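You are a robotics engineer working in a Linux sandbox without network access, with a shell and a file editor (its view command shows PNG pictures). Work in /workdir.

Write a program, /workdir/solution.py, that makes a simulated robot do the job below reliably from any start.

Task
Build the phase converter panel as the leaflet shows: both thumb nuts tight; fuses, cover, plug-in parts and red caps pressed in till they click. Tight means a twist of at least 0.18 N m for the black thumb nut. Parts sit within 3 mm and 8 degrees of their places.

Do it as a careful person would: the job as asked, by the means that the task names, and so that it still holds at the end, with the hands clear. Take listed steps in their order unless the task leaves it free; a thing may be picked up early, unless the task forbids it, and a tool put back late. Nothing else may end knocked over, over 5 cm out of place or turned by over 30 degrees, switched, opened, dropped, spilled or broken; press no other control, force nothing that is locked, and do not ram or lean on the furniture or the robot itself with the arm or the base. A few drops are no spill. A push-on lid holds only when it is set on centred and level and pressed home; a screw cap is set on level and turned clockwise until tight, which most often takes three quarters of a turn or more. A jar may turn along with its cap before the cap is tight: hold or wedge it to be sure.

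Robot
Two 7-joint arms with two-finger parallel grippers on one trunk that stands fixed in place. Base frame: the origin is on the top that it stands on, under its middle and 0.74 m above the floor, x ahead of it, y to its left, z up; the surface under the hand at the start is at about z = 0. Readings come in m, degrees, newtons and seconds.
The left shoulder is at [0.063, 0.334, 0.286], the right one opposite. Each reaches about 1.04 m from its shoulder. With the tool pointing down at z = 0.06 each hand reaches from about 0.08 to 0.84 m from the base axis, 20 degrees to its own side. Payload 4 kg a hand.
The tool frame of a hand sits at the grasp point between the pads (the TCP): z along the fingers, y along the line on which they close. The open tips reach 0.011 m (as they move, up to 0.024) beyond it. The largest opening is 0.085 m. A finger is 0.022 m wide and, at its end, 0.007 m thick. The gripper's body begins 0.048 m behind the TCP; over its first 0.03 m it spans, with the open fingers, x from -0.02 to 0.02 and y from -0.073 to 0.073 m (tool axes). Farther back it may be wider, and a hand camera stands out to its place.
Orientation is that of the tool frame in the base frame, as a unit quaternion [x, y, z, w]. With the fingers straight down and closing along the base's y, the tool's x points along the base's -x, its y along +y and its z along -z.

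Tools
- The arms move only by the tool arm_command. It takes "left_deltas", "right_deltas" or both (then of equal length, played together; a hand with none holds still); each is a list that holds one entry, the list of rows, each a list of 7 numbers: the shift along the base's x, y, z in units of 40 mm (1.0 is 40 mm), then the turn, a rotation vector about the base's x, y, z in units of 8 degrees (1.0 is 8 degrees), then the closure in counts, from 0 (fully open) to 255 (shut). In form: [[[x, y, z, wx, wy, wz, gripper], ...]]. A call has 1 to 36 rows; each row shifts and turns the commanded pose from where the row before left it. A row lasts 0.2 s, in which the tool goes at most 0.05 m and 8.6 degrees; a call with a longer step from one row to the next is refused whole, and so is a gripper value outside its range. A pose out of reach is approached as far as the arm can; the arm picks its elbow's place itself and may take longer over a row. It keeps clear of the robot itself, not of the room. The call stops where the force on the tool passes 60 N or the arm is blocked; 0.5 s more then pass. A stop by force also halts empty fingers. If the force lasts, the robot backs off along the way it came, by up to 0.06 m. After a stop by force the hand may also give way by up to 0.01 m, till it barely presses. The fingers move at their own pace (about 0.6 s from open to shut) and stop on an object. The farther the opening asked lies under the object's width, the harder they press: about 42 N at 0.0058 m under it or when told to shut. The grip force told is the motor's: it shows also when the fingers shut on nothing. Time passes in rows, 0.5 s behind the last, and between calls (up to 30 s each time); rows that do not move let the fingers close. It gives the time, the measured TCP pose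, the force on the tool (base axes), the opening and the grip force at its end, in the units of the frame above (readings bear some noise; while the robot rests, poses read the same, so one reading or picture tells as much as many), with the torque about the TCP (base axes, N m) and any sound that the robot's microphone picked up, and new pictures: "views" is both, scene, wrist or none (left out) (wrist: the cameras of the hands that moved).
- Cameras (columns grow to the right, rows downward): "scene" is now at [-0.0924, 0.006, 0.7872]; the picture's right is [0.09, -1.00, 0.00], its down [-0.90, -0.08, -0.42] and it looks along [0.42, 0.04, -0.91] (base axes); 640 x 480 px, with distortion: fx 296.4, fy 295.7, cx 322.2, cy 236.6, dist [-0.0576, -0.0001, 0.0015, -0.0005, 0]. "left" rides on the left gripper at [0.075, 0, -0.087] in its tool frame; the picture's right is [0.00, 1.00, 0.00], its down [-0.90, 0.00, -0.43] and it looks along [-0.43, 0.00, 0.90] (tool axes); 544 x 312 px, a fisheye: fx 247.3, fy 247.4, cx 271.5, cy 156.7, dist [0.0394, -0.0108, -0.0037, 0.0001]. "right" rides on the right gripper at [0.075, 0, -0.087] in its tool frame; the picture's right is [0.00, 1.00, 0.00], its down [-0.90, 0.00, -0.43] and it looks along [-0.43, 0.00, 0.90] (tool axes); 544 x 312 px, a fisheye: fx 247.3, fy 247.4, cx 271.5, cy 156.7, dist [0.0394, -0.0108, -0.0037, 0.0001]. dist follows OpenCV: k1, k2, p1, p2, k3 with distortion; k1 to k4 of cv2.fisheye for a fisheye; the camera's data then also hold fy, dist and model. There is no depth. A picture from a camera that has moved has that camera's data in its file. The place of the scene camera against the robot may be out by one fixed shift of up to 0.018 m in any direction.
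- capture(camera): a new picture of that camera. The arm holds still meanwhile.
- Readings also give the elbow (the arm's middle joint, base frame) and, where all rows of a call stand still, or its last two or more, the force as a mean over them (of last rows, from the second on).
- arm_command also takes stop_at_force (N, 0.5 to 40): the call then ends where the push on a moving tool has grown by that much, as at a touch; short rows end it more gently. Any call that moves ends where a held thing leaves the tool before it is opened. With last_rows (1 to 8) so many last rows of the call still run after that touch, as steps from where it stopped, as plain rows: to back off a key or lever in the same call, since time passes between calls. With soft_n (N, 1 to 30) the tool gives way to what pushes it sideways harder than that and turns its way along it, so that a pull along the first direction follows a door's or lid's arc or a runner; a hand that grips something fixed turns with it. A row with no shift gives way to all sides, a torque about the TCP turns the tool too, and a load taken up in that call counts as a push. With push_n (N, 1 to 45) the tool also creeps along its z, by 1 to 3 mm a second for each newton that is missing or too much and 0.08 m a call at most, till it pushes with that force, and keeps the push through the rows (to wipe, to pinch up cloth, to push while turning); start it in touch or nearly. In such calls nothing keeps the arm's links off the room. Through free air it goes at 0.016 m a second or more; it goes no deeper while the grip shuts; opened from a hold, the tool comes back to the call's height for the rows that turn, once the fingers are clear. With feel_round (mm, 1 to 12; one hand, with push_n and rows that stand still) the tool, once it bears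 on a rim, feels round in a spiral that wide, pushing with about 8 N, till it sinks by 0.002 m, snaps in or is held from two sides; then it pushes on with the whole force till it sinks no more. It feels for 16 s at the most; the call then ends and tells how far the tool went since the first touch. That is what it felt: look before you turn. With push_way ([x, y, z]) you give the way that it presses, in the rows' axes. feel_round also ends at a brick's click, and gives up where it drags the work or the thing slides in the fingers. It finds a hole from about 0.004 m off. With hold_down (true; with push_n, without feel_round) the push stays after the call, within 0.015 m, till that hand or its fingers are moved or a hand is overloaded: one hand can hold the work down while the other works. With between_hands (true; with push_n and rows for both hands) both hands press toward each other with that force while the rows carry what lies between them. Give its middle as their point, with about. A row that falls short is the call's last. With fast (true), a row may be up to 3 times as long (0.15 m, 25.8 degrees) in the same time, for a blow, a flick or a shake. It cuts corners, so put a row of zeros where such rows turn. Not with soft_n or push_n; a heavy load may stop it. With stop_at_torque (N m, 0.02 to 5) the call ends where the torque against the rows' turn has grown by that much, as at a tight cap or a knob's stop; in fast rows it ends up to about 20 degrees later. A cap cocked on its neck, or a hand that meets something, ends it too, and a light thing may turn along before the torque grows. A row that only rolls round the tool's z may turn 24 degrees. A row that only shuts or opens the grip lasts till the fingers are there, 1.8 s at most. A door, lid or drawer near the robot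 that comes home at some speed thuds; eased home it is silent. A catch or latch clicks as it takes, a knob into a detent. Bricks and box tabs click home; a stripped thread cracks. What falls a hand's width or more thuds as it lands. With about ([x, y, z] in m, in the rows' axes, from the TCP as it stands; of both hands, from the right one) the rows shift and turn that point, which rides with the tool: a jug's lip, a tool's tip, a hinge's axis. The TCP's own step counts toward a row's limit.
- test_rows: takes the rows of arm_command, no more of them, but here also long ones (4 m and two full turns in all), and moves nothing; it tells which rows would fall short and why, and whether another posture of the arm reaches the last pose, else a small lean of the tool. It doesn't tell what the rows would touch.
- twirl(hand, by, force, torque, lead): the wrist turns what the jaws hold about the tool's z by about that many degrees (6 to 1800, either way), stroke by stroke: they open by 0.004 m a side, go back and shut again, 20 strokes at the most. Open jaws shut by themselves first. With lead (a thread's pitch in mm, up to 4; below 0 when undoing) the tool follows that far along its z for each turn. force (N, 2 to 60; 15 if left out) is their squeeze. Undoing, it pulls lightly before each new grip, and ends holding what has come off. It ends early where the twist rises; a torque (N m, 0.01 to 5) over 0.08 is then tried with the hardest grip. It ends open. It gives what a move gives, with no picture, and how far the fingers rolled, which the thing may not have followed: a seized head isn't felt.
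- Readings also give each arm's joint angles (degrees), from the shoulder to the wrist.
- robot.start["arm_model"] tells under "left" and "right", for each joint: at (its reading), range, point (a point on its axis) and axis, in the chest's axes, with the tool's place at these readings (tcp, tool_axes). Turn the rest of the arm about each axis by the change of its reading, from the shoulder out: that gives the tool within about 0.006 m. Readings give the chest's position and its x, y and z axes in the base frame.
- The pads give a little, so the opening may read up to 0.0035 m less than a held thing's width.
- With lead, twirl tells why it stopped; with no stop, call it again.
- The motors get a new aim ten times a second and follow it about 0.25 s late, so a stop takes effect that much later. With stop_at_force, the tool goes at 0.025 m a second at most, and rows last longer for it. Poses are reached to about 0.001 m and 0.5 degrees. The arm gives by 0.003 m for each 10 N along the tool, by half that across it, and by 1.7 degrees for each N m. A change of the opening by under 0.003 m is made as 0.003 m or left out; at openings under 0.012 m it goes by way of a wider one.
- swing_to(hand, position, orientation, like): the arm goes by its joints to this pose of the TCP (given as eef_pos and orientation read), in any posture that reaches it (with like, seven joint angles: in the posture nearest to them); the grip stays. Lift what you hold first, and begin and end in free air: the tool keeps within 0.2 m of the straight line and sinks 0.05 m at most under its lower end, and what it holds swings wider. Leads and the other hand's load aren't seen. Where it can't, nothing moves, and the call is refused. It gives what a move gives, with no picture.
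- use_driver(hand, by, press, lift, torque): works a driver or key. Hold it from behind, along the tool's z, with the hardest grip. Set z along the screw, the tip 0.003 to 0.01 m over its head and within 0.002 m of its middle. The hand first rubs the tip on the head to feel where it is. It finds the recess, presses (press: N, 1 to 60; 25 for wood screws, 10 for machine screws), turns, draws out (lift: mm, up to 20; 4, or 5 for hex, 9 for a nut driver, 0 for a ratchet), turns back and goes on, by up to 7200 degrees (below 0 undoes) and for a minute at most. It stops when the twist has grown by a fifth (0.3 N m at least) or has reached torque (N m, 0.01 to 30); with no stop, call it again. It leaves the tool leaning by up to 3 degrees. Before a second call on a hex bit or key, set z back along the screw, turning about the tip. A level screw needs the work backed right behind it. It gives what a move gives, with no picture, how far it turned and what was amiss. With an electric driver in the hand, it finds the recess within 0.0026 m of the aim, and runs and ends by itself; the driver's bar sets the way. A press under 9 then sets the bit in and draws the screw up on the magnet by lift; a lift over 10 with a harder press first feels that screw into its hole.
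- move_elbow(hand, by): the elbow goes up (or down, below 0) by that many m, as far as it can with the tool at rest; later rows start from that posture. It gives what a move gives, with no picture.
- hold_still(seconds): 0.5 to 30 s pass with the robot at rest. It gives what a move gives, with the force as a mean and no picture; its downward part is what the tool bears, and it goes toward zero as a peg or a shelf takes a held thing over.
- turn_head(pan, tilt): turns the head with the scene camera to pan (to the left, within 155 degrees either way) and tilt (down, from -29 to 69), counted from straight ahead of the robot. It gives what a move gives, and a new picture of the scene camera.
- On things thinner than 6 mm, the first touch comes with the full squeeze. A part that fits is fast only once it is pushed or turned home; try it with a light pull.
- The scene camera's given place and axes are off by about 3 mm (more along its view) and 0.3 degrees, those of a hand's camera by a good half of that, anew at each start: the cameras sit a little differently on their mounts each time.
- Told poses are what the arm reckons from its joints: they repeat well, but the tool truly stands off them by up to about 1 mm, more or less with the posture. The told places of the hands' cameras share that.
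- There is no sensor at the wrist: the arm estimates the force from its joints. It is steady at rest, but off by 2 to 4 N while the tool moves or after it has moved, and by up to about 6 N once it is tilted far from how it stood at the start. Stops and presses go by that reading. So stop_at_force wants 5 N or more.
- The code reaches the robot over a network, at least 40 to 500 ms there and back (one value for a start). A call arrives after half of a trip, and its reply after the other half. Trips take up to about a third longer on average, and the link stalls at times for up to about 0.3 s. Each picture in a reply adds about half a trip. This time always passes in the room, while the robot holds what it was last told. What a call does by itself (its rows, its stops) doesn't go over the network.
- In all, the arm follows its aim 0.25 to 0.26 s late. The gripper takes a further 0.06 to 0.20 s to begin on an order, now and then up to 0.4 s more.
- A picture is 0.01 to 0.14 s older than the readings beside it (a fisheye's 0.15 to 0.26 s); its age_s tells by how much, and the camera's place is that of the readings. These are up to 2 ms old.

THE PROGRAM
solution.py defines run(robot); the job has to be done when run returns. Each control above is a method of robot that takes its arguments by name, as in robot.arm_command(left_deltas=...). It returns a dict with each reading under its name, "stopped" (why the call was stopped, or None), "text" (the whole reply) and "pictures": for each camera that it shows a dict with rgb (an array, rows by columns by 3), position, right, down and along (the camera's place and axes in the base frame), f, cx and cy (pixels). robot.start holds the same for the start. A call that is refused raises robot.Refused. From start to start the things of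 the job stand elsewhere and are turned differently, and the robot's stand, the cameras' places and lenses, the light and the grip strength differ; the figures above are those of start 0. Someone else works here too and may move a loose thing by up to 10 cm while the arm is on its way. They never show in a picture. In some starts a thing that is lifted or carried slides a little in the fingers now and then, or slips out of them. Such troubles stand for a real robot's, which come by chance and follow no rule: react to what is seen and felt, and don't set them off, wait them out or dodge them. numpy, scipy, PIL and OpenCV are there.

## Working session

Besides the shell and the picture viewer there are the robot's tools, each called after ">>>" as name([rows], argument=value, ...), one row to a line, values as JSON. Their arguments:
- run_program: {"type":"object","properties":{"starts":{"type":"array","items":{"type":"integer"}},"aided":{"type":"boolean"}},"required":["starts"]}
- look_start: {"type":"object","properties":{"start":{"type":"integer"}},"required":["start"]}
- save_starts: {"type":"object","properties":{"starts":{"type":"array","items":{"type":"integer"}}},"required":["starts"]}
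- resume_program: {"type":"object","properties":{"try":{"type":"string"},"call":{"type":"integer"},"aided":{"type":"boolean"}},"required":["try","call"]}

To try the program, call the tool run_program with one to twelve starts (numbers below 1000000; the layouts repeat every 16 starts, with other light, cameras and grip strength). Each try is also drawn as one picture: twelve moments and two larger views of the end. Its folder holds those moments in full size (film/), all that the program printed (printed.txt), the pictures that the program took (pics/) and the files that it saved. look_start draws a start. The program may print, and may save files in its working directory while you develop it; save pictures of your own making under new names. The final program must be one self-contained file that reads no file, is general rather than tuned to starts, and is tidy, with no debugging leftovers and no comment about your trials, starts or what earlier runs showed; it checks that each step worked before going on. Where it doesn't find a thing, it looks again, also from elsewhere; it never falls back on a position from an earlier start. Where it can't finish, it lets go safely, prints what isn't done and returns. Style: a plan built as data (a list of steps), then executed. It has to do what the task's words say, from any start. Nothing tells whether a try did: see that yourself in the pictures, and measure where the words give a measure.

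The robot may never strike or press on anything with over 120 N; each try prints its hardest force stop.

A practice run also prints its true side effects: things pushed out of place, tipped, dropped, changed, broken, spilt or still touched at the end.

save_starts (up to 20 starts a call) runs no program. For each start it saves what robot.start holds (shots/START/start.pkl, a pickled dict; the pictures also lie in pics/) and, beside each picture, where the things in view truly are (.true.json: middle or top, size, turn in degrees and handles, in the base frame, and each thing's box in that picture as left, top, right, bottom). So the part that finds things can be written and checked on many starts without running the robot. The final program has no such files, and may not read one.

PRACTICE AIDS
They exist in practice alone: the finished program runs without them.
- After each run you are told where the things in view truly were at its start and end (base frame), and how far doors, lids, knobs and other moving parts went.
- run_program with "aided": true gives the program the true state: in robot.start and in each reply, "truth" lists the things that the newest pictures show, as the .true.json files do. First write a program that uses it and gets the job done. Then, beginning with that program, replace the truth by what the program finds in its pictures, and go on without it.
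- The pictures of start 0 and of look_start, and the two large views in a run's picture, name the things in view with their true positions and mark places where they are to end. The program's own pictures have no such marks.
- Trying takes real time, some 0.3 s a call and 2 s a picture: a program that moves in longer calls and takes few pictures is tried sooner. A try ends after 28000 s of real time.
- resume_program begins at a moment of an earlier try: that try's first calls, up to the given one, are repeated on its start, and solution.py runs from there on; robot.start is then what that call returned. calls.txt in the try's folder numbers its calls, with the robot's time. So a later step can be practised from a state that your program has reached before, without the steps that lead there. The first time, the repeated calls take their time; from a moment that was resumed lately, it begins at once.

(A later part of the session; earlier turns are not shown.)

```bash
cd /workdir; ls; wc -l src/*.py; ls runs
```

```text
dev
mk.sh
pics
runs
shots
solution.py
src
start0
   103 src/a_base.py
   170 src/b_camera.py
   154 src/c_solids.py
   241 src/d_models.py
   156 src/e_fit.py
    84 src/f_kinematics.py
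   130 src/g_find.py
   240 src/h_world.py
   148 src/i_space.py
   147 src/j_routes.py
   177 src/k_rig.py
   206 src/l_scout.py
   269 src/m_builder.py
    40 src/n_plan.py
  2265 total
002_start3
003_start3
004_start3
005_start3
006_start3
007_start13
008_start0
009_start8
010_start8
011_start8
012_start8
013_start11
014_start11
015_start1
016_start3
```

```bash
cd /workdir; cat src/a_base.py src/b_camera.py src/c_solids.py
```

```text
"""Builds the phase converter panel as its leaflet shows.

The parts are found by their colours and measured by fitting solid models to the edges in the
hand cameras' pictures.  The job is the list PLAN at the end of this file: each step takes one
part, sets it in its place on the chassis, makes it fast and checks the result.

Lengths are in metres and angles in degrees.  A pose is a 4 x 4 matrix in the base frame.
"""

from contextlib import suppress
from copy import copy
from dataclasses import dataclass, replace
from functools import cached_property

import cv2
import numpy as np
from scipy.optimize import least_squares
from scipy.spatial import cKDTree
from scipy.spatial.transform import Rotation

MM = 0.001
UP = np.array([0.0, 0.0, 1.0])


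class Setback(Exception):
    """A step did not go as meant; it may be tried again after a new look."""


class Unfinished(Exception):
    """The job cannot be taken any further."""


# ---------------------------------------------------------------------------------------------
# Poses
# ---------------------------------------------------------------------------------------------

def shift(x=0.0, y=0.0, z=0.0):
    pose = np.eye(4)
    pose[:3, 3] = x, y, z
    return pose


def turn(x=0.0, y=0.0, z=0.0):
    """The turn by a rotation vector."""
    pose = np.eye(4)
    pose[:3, :3] = Rotation.from_rotvec([x, y, z], degrees=True).as_matrix()
    return pose


def inverse(pose):
    back = np.eye(4)
    back[:3, :3] = pose[:3, :3].T
    back[:3, 3] = -pose[:3, :3].T @ pose[:3, 3]
    return back


def carry(pose, points):
    return np.asarray(points, float) @ pose[:3, :3].T + pose[:3, 3]


def spot(pose):
    return pose[:3, 3]


def turn_between(first, second):
    """The rotation vector, in base axes, that takes the first pose's axes to the second's."""
    return Rotation.from_matrix(second[:3, :3] @ first[:3, :3].T).as_rotvec(degrees=True)


def length(vectors):
    return np.linalg.norm(vectors, axis=-1)


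def unit(vectors):
    return vectors / np.maximum(length(vectors), 1e-12)[..., None]


def angle_between(first, second):
    return np.degrees(np.arccos(np.clip(unit(first) @ unit(second), -1, 1)))


def bearing(vector):
    return np.degrees(np.arctan2(vector[1], vector[0]))


def wrapped(angle):
    return (angle + 180) % 360 - 180


def levelled(pose):
    """The pose of a thing that stands on the bench, without the errors in its height and tilt."""
    return shift(*spot(pose)[:2]) @ turn(z=bearing(pose[:3, 0]))


def hand_down(heading, lean=0.0):
    """A tool that points down and whose camera looks toward the heading; a lean tips it ahead."""
    return turn(z=heading) @ turn(y=180 - lean)


def twisted(pose, twist, frame):
    """The pose moved by a small shift (m) and turn (radians), given in the axes of a frame."""
    step = shift(*twist[:3]) @ turn(*np.degrees(twist[3:]))
    return frame @ step @ inverse(frame) @ pose


# ---------------------------------------------------------------------------------------------
# Cameras
# ---------------------------------------------------------------------------------------------

GAMMA = 2.2
RING = np.array([[np.cos(angle), np.sin(angle), 0] for angle in np.radians(range(0, 360, 15))])


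class Picture:
    """A picture with its camera.  `hands` and `balls` hold what of the robot may hide some of it."""

    def __init__(self, data, hands=(), balls=()):
        self.rgb = np.asarray(data["rgb"])[..., :3].astype(np.float32)
        self.size = np.array(self.rgb.shape[1::-1])
        self.focal = np.array([data["f"], data.get("fy", data["f"])])
        self.centre = np.array([data["cx"], data["cy"]])
        self.dist = np.asarray(data.get("dist", np.zeros(5)), float)
        self.fisheye = data.get("model") == "fisheye"
        self.hands, self.balls = list(hands), balls
        self.told = shift(*data["position"])
        axes = np.array([data["right"], data["down"], data["along"]], float).T
        self.told[:3, :3] = Rotation.from_matrix(axes).as_matrix()
        self.pose = self.told
        self.brightness = float(np.percentile(self.rgb[::4, ::4].mean(axis=2), 70))
        self.light = cv2.GaussianBlur((self.rgb / self.brightness) ** GAMMA, (0, 0), 0.6)

    def from_place(self, pose):
        """The same picture, with its camera's place put right."""
        picture = copy(self)
        picture.pose = pose
        vars(picture).pop("ground", None)
        return picture

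    def _stretch(self, angle):
        return 1 + np.polyval([*self.dist[3::-1], 0], angle ** 2)

    def _warp(self, flat):
        k1, k2, p1, p2, k3 = self.dist
        a, b = flat[..., 0], flat[..., 1]
        r2 = np.minimum(a * a + b * b, 3.0)
        skew = np.stack([2 * p1 * a * b + p2 * (r2 + 2 * a * a),
                         2 * p2 * a * b + p1 * (r2 + 2 * b * b)], axis=-1)
        return flat * (1 + r2 * (k1 + r2 * (k2 + r2 * k3)))[..., None] + skew

    def project(self, points):
        seen = carry(inverse(self.pose), points)
        if self.fisheye:
            angle = np.minimum(np.arctan2(length(seen[..., :2]), seen[..., 2]), 1.6)
            flat = unit(seen[..., :2]) * (angle * self._stretch(angle))[..., None]
        else:
            flat = self._warp(seen[..., :2] / np.maximum(seen[..., 2:], 1e-3))
        return flat * self.focal + self.centre

    def rays(self, pixels):
        warped = (np.asarray(pixels, float) - self.centre) / self.focal
        if self.fisheye:
            angle = radius = length(warped)
            for _ in range(5):
                angle = radius / self._stretch(angle)
            sideways, ahead = unit(warped) * np.sin(angle)[..., None], np.cos(angle)
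        else:
            sideways, ahead = warped, np.ones(warped.shape[:-1])
            for _ in range(12):
                sideways = sideways + warped - self._warp(sideways)
        return unit(np.concatenate([sideways, ahead[..., None]], axis=-1)) @ self.pose[:3, :3].T

    def on_level(self, pixels, height):
        """Where the pixels' rays meet a level plane."""
        rays = self.rays(pixels)
        reach = (height - self.pose[2, 3]) / np.minimum(rays[..., 2], -1e-3)
        return spot(self.pose) + rays * reach[..., None]

    def shows(self, pixels, margin=2):
        inside = np.all((pixels >= margin) & (pixels <= self.size - 1 - margin), axis=-1)
        if self.fisheye:
            inside &= length(pixels - self.centre) < self.size[0] / 2 - 4 - margin
        return inside

    def silhouette(self, scene=(), balls=(), grow=0):
        """The pixels that (body, pose) pairs and (x, y, z, radius) balls cover."""
        eye = spot(self.pose)
        shapes = [carry(pose, prism.hull) for body, pose in scene for prism in body]
        shapes += [ball[:3] + ball[3] * unit(np.cross(ball[:3] - eye, RING @ self.pose[:3, :3].T))
                   for ball in balls if length(ball[:3] - eye) > 3 * ball[3]]
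        mask = np.zeros(self.rgb.shape[:2], np.uint8)
        for points in shapes:
            points = points[unit(points - eye) @ self.pose[:3, 2] > 0.1]
            if len(points) > 2:
                corners = np.round(self.project(points) * 8).astype(np.int32)
                cv2.fillConvexPoly(mask, cv2.convexHull(corners), 1, shift=3)
        return grown(mask, grow)

    def read_at(self, image, points):
        """An image's values where points show in it; 0 for those out of view."""
        pixels = self.project(points)
        shown = self.shows(pixels) & ((points - spot(self.pose)) @ self.pose[:3, 2] > 0)
        column, row = np.moveaxis(np.round(pixels * shown[..., None]).astype(int), -1, 0)
        return image[row, column] * shown

    @cached_property
    def pixels(self):
        return np.dstack(np.meshgrid(*map(np.arange, self.size))).astype(float)

    @cached_property
    def ground(self):
        """For each pixel the point of the bench's plane that it shows."""
        few = cv2.resize(self.pixels, None, fx=0.25, fy=0.25, interpolation=cv2.INTER_AREA)
        return cv2.resize(np.clip(self.on_level(few, 0.0), -5, 5), tuple(self.size))

    def scale_at(self, point):
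        """Metres to a pixel."""
        return length(point - spot(self.pose)) / self.focal[0]


def sample(image, pixels):
    """The image's values at any array of pixel positions."""
    flat = np.asarray(pixels, np.float32).reshape(-1, 2)
    padded = np.concatenate([flat, np.zeros((256 - len(flat) % 256, 2), np.float32)])
    values = cv2.remap(image, padded.reshape(-1, 256, 2), None, cv2.INTER_LINEAR)
    values = values.reshape(len(padded), *image.shape[2:])[:len(flat)]
    return values.reshape(*np.shape(pixels)[:-1], *image.shape[2:])


def grown(mask, pixels):
    disc = cv2.getStructuringElement(cv2.MORPH_ELLIPSE, (2 * pixels + 1,) * 2)
    return cv2.dilate(mask.astype(np.uint8), disc) > 0


class Colours:
    """A picture's colours, taken against those of the bare bench around them."""

    def __init__(self, picture, on_bench):
        logs = np.log(np.maximum(cv2.GaussianBlur(picture.rgb, (0, 0), 0.6), 4))
        red, green, blue = cv2.split(logs)
        values = cv2.merge([red - green, blue - green, np.log(np.exp(logs).mean(axis=2))])
        few = values[::4, ::4][on_bench[::4, ::4]] if on_bench.sum() > 500 else values[::4, ::4].reshape(-1, 3)
        counts, reds, blues = np.histogram2d(few[:, 0], few[:, 1], 30, [(-0.3, 0.3)] * 2)
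        row, column = np.unravel_index(cv2.GaussianBlur(counts, (3, 3), 0).argmax(), counts.shape)
        usual = length(few[:, :2] - [reds[row] + 0.01, blues[column] + 0.01])
        values -= np.median(few[usual <= max(0.04, usual.min())], axis=0)
        plain = on_bench & (length(values[..., :2]) < 0.06) & (np.abs(values[..., 2] + 0.1) < 0.35)
        sums = cv2.resize(np.dstack([values * plain[..., None], plain.astype(np.float32)]), None,
                          fx=0.125, fy=0.125, interpolation=cv2.INTER_AREA)
        sums = cv2.resize(cv2.GaussianBlur(sums, (0, 0), 3), plain.shape[::-1])
        red, blue, self.level = cv2.split(values - sums[..., :3] / (sums[..., 3:] + 0.03))
        self.red, self.blue, self.warmth = red, blue, red - blue
        self.hue, self.chroma = np.degrees(np.arctan2(blue, red)), np.hypot(red, blue)

    def _near(self, hue, spread, chroma, level):
        return (np.abs(self.hue - hue) < spread) & (self.chroma > chroma) & (self.level > level)

    def tint(self, name):
        """The pixels of one of the colours that things are known by."""
        pale = self.chroma < 0.3
        return {
            "red": lambda: self._near(0, 15, 0.45, -1.4),
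            "brown": lambda: self._near(-28, 13, 0.24, -1.2),
            "amber": lambda: self._near(-52, 16, 0.5, -1.4) & (self.red > 0.42),
            "wood": lambda: self._near(-62, 16, 0.35, -2.0),
            "yellow": lambda: self._near(-80, 10, 0.45, -0.5),
            "green": lambda: self._near(-144, 20, 0.45, -1.3),
            "blue": lambda: self._near(130, 25, 0.33, -1.4),
            "cream": lambda: pale & (self.warmth > 0.03) & (self.level + 1.5 * np.minimum(self.warmth, 0.12) > 0.27),
            "black": lambda: pale & (self.level < -0.7),
            "bench": lambda: (self.chroma < 0.11) & (np.abs(self.level + 0.15) < 0.45),
        }[name]()




# ---------------------------------------------------------------------------------------------
# Solids.  A body is a list of prisms along its z axis; their measures are written in mm.
# ---------------------------------------------------------------------------------------------

COLOURS = {
    "bench": (128, 130, 126), "plate": (140, 144, 156), "black": (48, 48, 50),
    "gold": (200, 150, 55), "red": (195, 50, 45), "green": (55, 150, 65), "blue": (40, 85, 165),
    "cream": (215, 202, 180), "yellow": (200, 155, 30), "brown": (160, 95, 75),
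    "amber": (125, 62, 18), "orange": (225, 115, 45), "steel": (150, 150, 152),
    "grey": (148, 146, 150), "white": (215, 215, 215), "hole": (15, 15, 15),
    "unknown": (np.nan, np.nan, np.nan),
}


class Circle:
    def __init__(self, radius, x=0.0, y=0.0):
        self.radius, self.centre = radius * MM, np.array([x, y]) * MM
        self.points = self.centre + self.radius * RING[:, :2]

    def span(self, origin, rays):
        """Where flat rays enter and leave the outline, and its outward normals there."""
        start = origin - self.centre
        square = np.maximum(np.sum(rays * rays, axis=1), 1e-12)
        middle = -(rays @ start) / square
        half2 = middle ** 2 - (start @ start - self.radius ** 2) / square
        half = np.where(half2 > 0, np.sqrt(np.abs(half2)), -1e3)
        enter, leave = middle - half, middle + half
        return enter, leave, unit(start + rays * enter[:, None]), unit(start + rays * leave[:, None])

    def rim(self, step):
        """Points along the outline and its direction there."""
        angles = np.linspace(0, 2 * np.pi, max(12, int(2 * np.pi * self.radius / step)), False)
        out = np.column_stack([np.cos(angles), np.sin(angles)])
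        return self.centre + self.radius * out, out[:, ::-1] * [-1, 1]

    def corners(self, eye):
        """The points at which upright edges show from the eye."""
        toward = eye - self.centre
        if length(toward) <= self.radius:
            return np.zeros((0, 2))
        angles = np.arctan2(*toward[::-1]) + np.arccos(self.radius / length(toward)) * np.array([1, -1])
        return self.centre + self.radius * np.column_stack([np.cos(angles), np.sin(angles)])


class Rect:
    """A rectangle; `cut` takes off its corner toward -x and -y."""

    def __init__(self, width, depth, x=0.0, y=0.0, cut=0.0):
        a, b = width / 2, depth / 2
        first = [(-a, cut - b), (cut - a, -b)] if cut else [(-a, -b)]
        self.centre = np.array([x, y]) * MM
        self.points = np.array(first + [(a, -b), (a, b), (-a, b)]) * MM + self.centre
        self.sides = np.roll(self.points, -1, axis=0) - self.points
        self.normals = unit(self.sides[:, ::-1] * [1, -1])

    def span(self, origin, rays):
        rate = rays @ self.normals.T
        rate[np.abs(rate) < 1e-12] = 1e-12
        reach = np.sum((self.points - origin) * self.normals, axis=1) / rate
        enters, leaves = np.where(rate < 0, reach, -1e3), np.where(rate > 0, reach, 1e3)
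        return (enters.max(axis=1), leaves.min(axis=1),
                self.normals[enters.argmax(axis=1)], self.normals[leaves.argmin(axis=1)])

    def rim(self, step):
        counts = np.maximum(1, np.round(length(self.sides) / step)).astype(int)
        side = np.repeat(np.arange(len(counts)), counts)
        share = np.concatenate([(np.arange(n) + 0.5) / n for n in counts])
        return self.points[side] + self.sides[side] * share[:, None], unit(self.sides)[side]

    def corners(self, _eye):
        return self.points


class Prism:
    def __init__(self, outline, low, high, colour, holes=()):
        self.outline, self.holes, self.colour = outline, holes, colour
        self.low, self.high = low * MM, high * MM
        self.middle = np.append(outline.centre, (self.low + self.high) / 2)
        self.hull = np.array([[*point, z] for point in outline.points for z in (self.low, self.high)])
        self.reach = length(self.hull - self.middle).max()

    def hit(self, origin, rays):
        """How far each ray goes to meet the prism (inf if it misses), and the normal there."""
        climb = np.where(np.abs(rays[:, 2]) < 1e-9, 1e-9, rays[:, 2])
        ends = (np.array([[self.low], [self.high]]) - origin[2]) / climb
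        enter, leave, side, _ = self.outline.span(origin[:2], rays[:, :2])
        on_end = ends.min(axis=0) > enter
        enter, leave = np.maximum(enter, ends.min(axis=0)), np.minimum(leave, ends.max(axis=0))
        for hole in self.holes:
            first, last, _, wall = hole.span(origin[:2], rays[:, :2])
            through = (first <= enter) & (enter < last)
            enter, on_end = np.where(through, last, enter), on_end & ~through
            side = np.where(through[:, None], -wall, side)
        normals = np.column_stack([side * ~on_end[:, None], -np.sign(climb) * on_end])
        return np.where((enter < leave) & (enter > 0), enter, np.inf), normals

    def edges(self, eye, step):
        """Points on the prism's edges as the eye sees them, and the edges' directions."""
        points, ways = [], []
        count = max(1, round((self.high - self.low) / step))
        heights = self.low + (np.arange(count) + 0.5) / count * (self.high - self.low)
        for outline in (self.outline, *self.holes):
            rim, along = outline.rim(step)
            for height in (self.low, self.high) if self.high - self.low > MM / 2 else (self.high,):
                points.append(np.column_stack([rim, np.full(len(rim), height)]))
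                ways.append(np.column_stack([along, np.zeros(len(rim))]))
            for corner in outline.corners(eye[:2]) if count > 1 else ():
                points.append(np.column_stack([np.tile(corner, (count, 1)), heights]))
                ways.append(np.tile(UP, (count, 1)))
        return np.concatenate(points), np.concatenate(ways)

    def surface(self, step):
        """Points all over the prism's outside."""
        rim = self.outline.rim(step)[0]
        if isinstance(self.outline, Rect):
            rim = np.concatenate([rim, self.outline.points])
        heights = np.linspace(self.low, self.high, 2 + int((self.high - self.low) / step))
        points = [np.column_stack([rim, np.full(len(rim), height)]) for height in heights]
        lines = [np.arange(low + step, high - step / 2, step) for low, high in zip(rim.min(axis=0), rim.max(axis=0))]
        inside = np.dstack(np.meshgrid(*lines)).reshape(-1, 2)
        if isinstance(self.outline, Circle):
            inside = inside[length(inside - self.outline.centre) < self.outline.radius]
        points += [np.column_stack([inside, np.full(len(inside), z)]) for z in (self.low, self.high)]
        return np.concatenate(points)


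def skin(body, step):
    return np.concatenate([prism.surface(step) for prism in body])


def cast(scene, origin, rays):
    """What rays meet in a scene of (body, pose) pairs.

    Gives each ray's depth, the colour to expect there and the number of the body (-1: none).
    """
    depth = np.full(len(rays), np.inf)
    colour = np.tile(np.array(COLOURS["bench"], float), (len(rays), 1))
    owner = np.full(len(rays), -1)
    for number, (body, pose) in enumerate(scene):
        eye, ways = carry(inverse(pose), origin), rays @ pose[:3, :3]
        for prism in body:
            toward = prism.middle - eye
            near = np.flatnonzero(toward @ toward - (ways @ toward) ** 2 < prism.reach ** 2)
            if not len(near):
                continue
            reach, normals = prism.hit(eye, ways[near])
            closer = reach < depth[near]
            near = near[closer]
            shade = 0.6 + 0.4 * np.clip(normals[closer] @ pose[2, :3], 0, 1)
            depth[near], owner[near] = reach[closer], number
            colour[near] = shade[:, None] * COLOURS[prism.colour]
    return depth, colour, owner
```

```bash
cd /workdir; cat src/d_models.py src/e_fit.py
```

```text
# ---------------------------------------------------------------------------------------------
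# The hand
# ---------------------------------------------------------------------------------------------

CAMERA_MOUNT = shift(0.075, 0, -0.0875) @ turn(y=-25.47) @ turn(z=90)
FULL_OPENING = 0.085
SPARE = 0.010  # by how much the fingers open beyond a part's width


def tip_reach(width):
    """How far the fingers' tips lie beyond the TCP at an opening."""
    return np.sqrt(0.0575 ** 2 - (width / 2 - 0.0055) ** 2) - 0.033


def hand_shadow(width):
    """The fingers as they hide things from the hand's own camera, drawn a little large."""
    half, tip = width / 2 / MM, tip_reach(width) / MM
    body = [Prism(Rect(42, 90), -110, -46, "unknown")]
    for side in (-1, 1):
        body += [Prism(Rect(25, 10, 0, side * (half + 3.8)), tip - 42, tip + 1.5, "unknown"),
                 Prism(Rect(19, 8, 0, side * (half + 11)), tip - 42, tip - 3, "unknown"),
                 Prism(Rect(34, 36, 0, side * (half + 16)), tip - 62, tip - 37, "unknown"),
                 Prism(Rect(42, 70, 0, side * 42), -110, tip - 54, "unknown")]
    return body


def hand_boxes(narrow, wide):
    """The room that the hand needs between two openings, as (low, high) corners in the tool's frame.

    The first four boxes are the fingers.
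    """
    inner, outer = narrow / 2 / MM, wide / 2 / MM
    tip, root = tip_reach(narrow) / MM, tip_reach(narrow) / MM - 42
    fingers = [[(-11, inner, root), (11, outer + 8, tip)], [(-9, inner, root), (9, outer + 14, tip - 6)]]
    mirrored = [[(a, -e, c), (d, -b, f)] for (a, b, c), (d, e, f) in fingers]
    return MM * np.array(fingers + mirrored + [
        [(-19, -outer - 33, -60), (19, outer + 33, root)],
        [(-23, -75, -82), (23, 75, -45)],
        [(-57, -42, -128), (42, 42, -75)],
        [(40, -19, -120), (101, 19, -74)],
        [(-52, -52, -200), (87, 52, -118)]])


def box_gaps(boxes, points):
    """Each point's distance from the nearest of some boxes (below 0: inside)."""
    beyond = np.maximum(boxes[:, None, 0] - points, points - boxes[:, None, 1])
    return (length(np.maximum(beyond, 0)) + np.minimum(beyond.max(axis=2), 0)).min(axis=0)


# ---------------------------------------------------------------------------------------------
# The parts.  Each stands on z = 0 of its own frame as it does on the chassis; a fuse lies along z.
# ---------------------------------------------------------------------------------------------

X, Y, Z = np.eye(3)
HOLD_ANGLES = np.add.outer(np.arange(0, 360, 90), [0, 15, 30, 42, 48, 60, 75]).ravel()
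MOST_LEAN = 48.5


@dataclass
class Grip:
    """A block of a part that the fingers may close on (mm), along any of some axes."""
    size: tuple
    centre: tuple
    across: tuple
    seats: bool = False  # whether the part can be set in its place when held here from above
    rank: float = 0.0  # higher for grips that are less firm


@dataclass(eq=False)
class Hold:
    """The tool's pose in a part's frame, and the part's width between the fingers."""
    pose: np.ndarray
    width: float
    seats: bool
    rank: float


@dataclass(eq=False)
class Kind:
    name: str
    body: list
    tint: str  # the colour by which it is found
    ups: tuple  # its axes that may point up when it rests; the first does so on the chassis
    turns: list  # the turns that leave it as it is
    grips: list
    floors: tuple = (0.0,)  # the heights at which it may lie
    good_fit: float = 0.6  # the score that its model reaches in a clear picture

    def __post_init__(self):
        self.points = skin(self.body, 4 * MM)
        self.corners = np.array([self.points.min(axis=0), self.points.max(axis=0)])
        self.middle = self.corners.mean(axis=0)
        self.radius = length(self.points - self.middle).max()
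        self.round, self.keyed = len(self.turns) > 2, len(self.turns) == 1
        self.mark = [prism for prism in self.body if prism.colour in (self.tint, "orange")]
        self.mark_points = np.concatenate([prism.hull for prism in self.mark])
        self.mark_size = np.prod(np.sort(np.ptp(self.mark_points, axis=0))[1:])

    def resting(self, up, x, y, yaw=0.0, floor=0.0):
        """The pose with an axis upward, the middle over a point and the foot on a floor."""
        axis = np.cross(up, Z) if abs(up[2]) < 0.5 else X
        tip = turn(*axis * angle_between(up, Z))
        height = floor + abs((self.corners[1] - self.middle) @ up)
        return shift(x, y, height) @ turn(z=yaw) @ tip @ shift(*-self.middle)

    def up_at(self, pose):
        return max(self.ups, key=lambda up: pose[2, :3] @ up)

    def look_alikes(self, pose):
        """The poses in which the part fills about the same block as in the given one."""
        size, centred = np.ptp(self.corners, axis=0), pose @ shift(*self.middle)
        floor = self.foot_at(pose)
        found = []
        for quarter in np.round(Rotation.create_group("O").as_matrix()):
            if np.abs(np.abs(quarter) @ size - size).max() < 7 * MM:
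                other = centred.copy()
                other[:3, :3] = centred[:3, :3] @ quarter
                other = other @ shift(*-self.middle)
                found.append(shift(z=floor - self.foot_at(other)) @ other)
        return found

    def foot_at(self, pose):
        return (self.points @ pose[2, :3]).min() + pose[2, 3]

    @cached_property
    def holds(self):
        found = [self._hold(grip, across, angle) for grip in self.grips
                 for across in grip.across for angle in HOLD_ANGLES]
        found = [hold for hold in found if hold]
        return found + [replace(hold, pose=hold.pose @ turn(z=180)) for hold in found]

    def _hold(self, grip, across, angle):
        """The deepest hold from one direction that leaves the tips clear of the bench."""
        way = carry(turn(*across * angle), np.roll(across, 1))
        half, width = np.array(grip.size) / 2 * MM, np.dot(grip.size, across) * MM
        pose = np.eye(4)
        pose[:3, :3] = np.column_stack([np.cross(across, way), across, way])
        leans = [(up, angle_between(-up, way)) for up in self.ups]
        leans = [(up, lean) for up, lean in leans if lean < MOST_LEAN and abs(up @ across) < 0.5]
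        for depth in (12, 8, 4, 0, -4) if leans else ():
            tip = depth * MM * way
            for up, lean in leans:
                least = (1.8 + 11 * np.sin(np.radians(lean))) * MM - abs(half @ up)
                tip = tip + max(0, least - tip @ up) * up
            pose[:3, 3] = np.array(grip.centre) * MM + tip - tip_reach(width) * way
            boxes = hand_boxes(width + 3 * MM, width + SPARE)
            if box_gaps(boxes, carry(inverse(pose), self.points)).min() > 0.5 * MM:
                return Hold(pose, width, grip.seats and way @ self.ups[0] < -0.999, grip.rank)
        return None


def plug_in(name, width, depth, height, colour, label):
    """A block with one cut edge as its key and a label on top."""
    body = [Prism(Rect(width, depth, cut=8), 0, height, colour)]
    body += [Prism(outline, height, height + 0.2, paint) for outline, paint in label]
    size = width, depth, height
    grips = [Grip(size, (0, 0, height / 2), (X, Y, Z)),
             Grip((width, depth, height - 10), (0, 0, height / 2 + 5), (X, Y), seats=True)]
    return Kind(name, body, colour, (Z, X, -X, Y, -Y, -Z), [np.eye(4)], grips)


def capacitor(name, colour):
    body = [Prism(Circle(20), 0, 66, colour), Prism(Circle(11), 66, 86.5, "cream")]
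    grips = [Grip((40, 40, 38), (0, 0, 47), (Y,), seats=True)]
    return Kind(name, body, "cream", (Z, X), ROUND, grips, good_fit=0.42)


ROUND = [turn(z=angle) for angle in range(0, 360, 15)]
TWO_WAYS = [np.eye(4), turn(z=180)]

FUSE = Kind(
    "fuse",
    [Prism(Circle(7), -14, 14, "yellow"),
     Prism(Circle(7), 14, 25.2, "steel"), Prism(Circle(7), -25.2, -14, "steel")],
    "yellow", (X,), [np.eye(4), turn(x=180)], [Grip((14, 14, 28), (0, 0, 0), (Y,), seats=True)])
COVER = Kind(
    "fuse cover",
    [Prism(Rect(100.5, 70.4), 0, 33, "amber"), Prism(Rect(40, 14), 33, 47, "orange")],
    "amber", (Z, X, Y, -Z), TWO_WAYS,
    [Grip((40, 14, 14), (0, 0, 40), (Y,), seats=True), Grip((100, 70.4, 33), (0, 0, 16.5), (Y,), rank=3),
     Grip((30, 70.4, 33), (35, 0, 16.5), (Y,), rank=3), Grip((30, 70.4, 33), (-35, 0, 16.5), (Y,), rank=3),
     Grip((100, 70.4, 33), (0, 0, 16.5), (Z,), rank=3)])
BLOCK = plug_in("green terminal block", 20, 40, 28, "green",
                [(Circle(3.6, 0.7, y), "grey") for y in (-10.8, 0, 10.8)])
RELAY = plug_in("blue relay", 34, 34, 46, "blue",
                [(Circle(3, x, 10.3), "grey") for x in (-10, 0, 10)]
                + [(Rect(11.5, 6.5, 0, 2.2), "white")])
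CONTACTOR = plug_in("white contactor", 44, 54, 55, "cream",
                    [(Circle(4, x, 19), "grey") for x in (-13, 0, 13)]
                    + [(Rect(14.5, 10, 0, 4.7), "orange")])
RUN_CAPACITOR = capacitor("run capacitor", "grey")
START_CAPACITOR = capacitor("start capacitor", "black")
STRAP = Kind(
    "clamp strap",
    [Prism(Rect(236, 36), 0, 8, "brown",
           [Circle(11.7, x) for x in (-52, 0, 52)] + [Circle(3.5, x) for x in (-104, 104)])],
    "brown", (Z,), TWO_WAYS,
    [Grip((22, 36, height), (x, 0, 8 - height / 2), (Y,), seats=True, rank=x / 20 + 16 / height)
     for x, height in ((26, 16), (26, 8), (56, 8), (104, 16), (104, 8))], floors=(0.012, 0.0),
    good_fit=0.5)
NUT = Kind(
    "thumb nut",
    [Prism(Circle(13.2), 4, 16, "black"), Prism(Circle(7), 0, 4, "black"),
     Prism(Circle(2.7), 16, 16.2, "hole")],
    "black", (Z, X, -Z), ROUND, [Grip((25.2, 25.2, 15), (0, 0, 8.5), (Y,), seats=True)])
CAP = Kind(
    "red cap",
    [Prism(Circle(14.7), 11, 17, "red"), Prism(Circle(14.7), 0, 11, "red", [Circle(11.5)])],
    "red", (Z, X, -Z), ROUND, [Grip((29.4, 29.4, 16), (0, 0, 9), (Y,), seats=True)])


def chassis_body():
    """Its x runs from the contactor's socket to the terminal block's, its y toward the rings."""
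    body = [Prism(Rect(299, 169), 0, 30, "plate"), Prism(Rect(92.5, 62.6, 44, -40), 30, 37.7, "black")]
    body += [Prism(Circle(23.8, x, 46), 30, 42, "black", [Circle(20.7, x, 46)]) for x in (-52, 0, 52)]
    sockets = (-112, 44, 54, 22, 13.5), (-48, 34, 34, 17, 8.5), (125, 20, 40, 10, 10)
    for x, width, depth, strip, apart in sockets:
        well = Rect(width + 1.6, depth + 1.6, x, -40, cut=6)
        body += [Prism(Rect(width + 8, depth + 8, x, -40), 30, 41.6, "black", [well]),
                 Prism(Rect(width + 2, depth + 2, x, -40), 30, 33.4, "black")]
        body += [Prism(Rect(strip, 4, x, side * apart - 40), 33.4, 33.6, "gold") for side in (-1, 1)]
    for side in (-1, 1):
        body += [Prism(Circle(6.6, side * 104, 46), 30, 96, "steel"),
                 Prism(Circle(3, side * 104, 46), 96, 112, "steel")]
        for x in (12, 44, 76):
            y = side * 20.75 - 40
            body += [Prism(Rect(13, 9.7, x, y), 37.7, 43, "gold"),
                     Prism(Rect(9.4, 2.5, x, side * 27.5 - 40), 37.7, 50.5, "gold")]
            body += [Prism(Rect(1.5, 9.7, x + jaw, y), 43, 54.4, "gold") for jaw in (-9.7, 9.7)]
    return body


CHASSIS = chassis_body()
CHASSIS_POINTS = skin(CHASSIS, 5 * MM)
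LEAFLET = [Prism(Rect(422, 308, 0, 154), -0.4, 0, "white")]
LEAFLET_POINTS = skin(LEAFLET, 15 * MM)
LEAFLET_SLOPE = 65
KINDS_BY_TINT = {"amber": [COVER], "brown": [STRAP], "green": [BLOCK], "blue": [RELAY], "red": [CAP],
                 "yellow": [FUSE], "cream": [CONTACTOR, RUN_CAPACITOR], "black": [NUT]}




# ---------------------------------------------------------------------------------------------
# Fitting a body's edges to pictures
# ---------------------------------------------------------------------------------------------

class Edges:
    """The edges of a body that should show in a picture, with the change of colour across each."""

    def __init__(self, picture, body, pose, others=()):
        eye = spot(picture.pose)
        step = max(3 * picture.scale_at(spot(pose)), 1.5 * MM)
        found = [prism.edges(carry(inverse(pose), eye), step) for prism in body]
        shiny = np.repeat([prism.colour == "steel" for prism in body], [len(p) for p, _ in found])
        self.picture = picture
        self.points, self.ways = (np.concatenate(column) for column in zip(*found))
        pixels, across = self.lay(pose)
        keep = np.flatnonzero(picture.shows(pixels, 4))
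        pixels, across = pixels[keep], across[keep]
        sight = carry(pose, self.points[keep]) - eye
        rays = [unit(sight), picture.rays(pixels + 1.3 * across), picture.rays(pixels - 1.3 * across)]
        depth, colour, _ = cast([(body, pose), *others, *picture.hands], eye, np.concatenate(rays))
        _, ahead, behind = np.split(colour, 3)
        contrast = np.nan_to_num(ahead - behind)
        seen = (depth[:len(keep)] > length(sight) - 0.8 * MM) & (length(contrast) > 25)
        keep = keep[seen]
        self.points, self.ways, self.shiny = self.points[keep], self.ways[keep], shiny[keep]
        self.contrast = contrast[seen]

    def lay(self, pose):
        """Each edge point's pixel, and the direction across the edge there."""
        pixels = self.picture.project(carry(pose, self.points))
        along = self.picture.project(carry(pose, self.points + 0.1 * MM * self.ways)) - pixels
        return pixels, unit(along)[:, ::-1] * [1, -1]

    def search(self, pose, reach):
        """Looks across each edge for its change of colour, up to `reach` pixels away."""
        pixels, across = self.lay(pose)
        offsets = np.arange(-reach - 1, reach + 1.01, 0.5)
        line = pixels[:, None] + offsets[:, None] * across[:, None]
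        along = (across[:, ::-1] * [1, -1])[:, None]
        profile = sum(sample(self.picture.light, line + k * along) for k in (-1, 0, 1)) / 3
        gain = 128 / GAMMA / np.maximum(profile.mean(axis=(1, 2)), 0.02) ** (1 - 1 / GAMMA)
        slope = (profile[:, 2:] - profile[:, :-2]) * gain[:, None, None]
        answer = np.einsum("nkc,nc->nk", slope, unit(self.contrast))
        answer[self.shiny] = length(slope[self.shiny])
        before, peak, after = answer[:, :-2], answer[:, 1:-1], answer[:, 2:]
        nearness = 1 - 0.5 * (offsets[2:-2] / reach) ** 2
        merit = np.where((peak >= before) & (peak > after), peak * nearness, 0)
        best = np.arange(len(pixels)), merit.argmax(axis=1)
        bend = np.minimum(before[best] - 2 * peak[best] + after[best], -1e-6)
        offset = offsets[2:-2][best[1]] + np.clip((before[best] - after[best]) / (4 * bend), -0.5, 0.5)
        self.across, self.aim = across, pixels + offset[:, None] * across
        self.weight = np.clip((merit[best] - 4) / 14, 0, 1) * np.where(self.shiny, 0.4, 1)

    def misses(self, pose):
        """How many pixels each edge lies off, and how that changes as the point shifts."""
        points = carry(pose, self.points)
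        pixels = self.picture.project(points)
        moved = self.picture.project(points[:, None] + 1e-5 * np.eye(3)) - pixels[:, None]
        rate = np.einsum("nkc,nc->nk", moved, self.across) / 1e-5
        return np.sum((self.aim - pixels) * self.across, axis=1), rate, points


def twist_rates(rate, points, frame):
    """How the misses change with a twist of the points in the axes of a frame."""
    axes = frame[:3, :3]
    return np.hstack([rate @ axes, np.cross(points - spot(frame), rate) @ axes])


def trust(miss, limit):
    return np.clip(1 - (miss / limit) ** 2, 0, 1) ** 2


def stiffness(play):
    """The weights that hold a twist within its play (three times mm, three times degrees)."""
    return 1 / (np.maximum(play, 1e-3) * np.repeat([MM, np.pi / 180], 3)) ** 2


@dataclass
class Fit:
    pose: np.ndarray
    score: float  # the share of the expected edges that were found in their places
    weight: float  # how many edges were expected

    @property
    def evidence(self):
        return self.weight * (self.score - 0.4)


def normal_equations(view, pose, frame, limit):
    miss, rate, points = view.misses(pose)
    rates = twist_rates(rate, points, frame)
    weighted = rates.T * view.weight * trust(miss, limit)
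    return weighted @ rates, weighted @ miss


def fit_pose(pictures, body, pose, play, frame=None, others=(), reaches=(6, 3, 2)):
    """Moves a body within its play (in the axes of a frame) till its edges lie on the pictures'."""
    frame = shift(*spot(pose)) if frame is None else frame
    hold, twist, now, views = stiffness(play), np.zeros(6), pose, []
    for stage, reach in enumerate(reaches):
        if stage == 0 or reaches[stage - 1] > 3:
            views = [Edges(picture, body, now, others) for picture in pictures]
            views = [view for view in views if len(view.points) > 3]
        if not views:
            return Fit(now, 0.0, 0.0)
        for view in views:
            view.search(now, reach)
        for limit in np.array([2.0, 1.2, 0.8]) * reach:
            normal, pull = map(sum, zip(*(normal_equations(view, now, frame, limit) for view in views)))
            twist = twist + np.linalg.solve(normal + np.diag(hold), pull - hold * twist)
            now = twisted(pose, twist, frame)
    due = np.concatenate([np.minimum(length(view.contrast), 90) * np.where(view.shiny, 0.2, 1)
                          for view in views])
    met = np.concatenate([(view.weight > 0.1) * trust(view.misses(now)[0], 2.0) for view in views])
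    return Fit(now, float(due @ met / due.sum()), due.sum() / 90)


def fit_mounts(sightings, pose):
    """The hand cameras' true places, from sightings (side, told camera, fitted pose) of a thing at rest.

    Gives each mount's correction, the thing's pose and by how much the sightings still disagree.
    """
    def solved(values):
        left, right, moved = values.reshape(3, 6)
        mounts = {"left": twisted(np.eye(4), left, np.eye(4)), "right": twisted(np.eye(4), right, np.eye(4))}
        return mounts, twisted(pose, moved, pose)

    def disagreement(values):
        mounts, thing = solved(values)
        gaps = [inverse(thing) @ told @ mounts[side] @ inverse(told) @ seen for side, told, seen in sightings]
        return np.array([[*spot(gap) / MM, *turn_between(np.eye(4), gap) * 3] for gap in gaps])

    hold = np.sqrt(np.concatenate([stiffness([2, 2, 2, .3, .3, .3])] * 2 + [stiffness([20, 20, 0, 0, 0, 5])]))
    best = least_squares(lambda scaled: np.concatenate([disagreement(scaled / hold).ravel() / 0.3, scaled]),
                         np.zeros(18)).x / hold
    return *solved(best), float(np.abs(disagreement(best)).max())


def paint_misfits(picture, body, poses, others):
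    """For each of some poses of a body, about how many pixels show another hue than they should."""
    def hues(red, blue):
        chroma = np.column_stack([red, blue])
        return chroma / np.maximum(length(chroma), 0.35)[:, None]

    hidden = picture.silhouette(picture.hands, grow=2) | ~picture.shows(picture.pixels)
    patch = picture.silhouette([(body, pose) for pose in poses]) & ~hidden
    colours, rays = Colours(picture, ~hidden), picture.rays(picture.pixels[patch])
    seen, misfits = hues(colours.red[patch], colours.blue[patch]), []
    for pose in poses:
        red, green, blue = np.log(cast([(body, pose), *others], spot(picture.pose), rays)[1] / COLOURS["bench"]).T
        misfits.append(np.sum((hues(red - green, blue - green) - seen) ** 2))
    return np.array(misfits)
```

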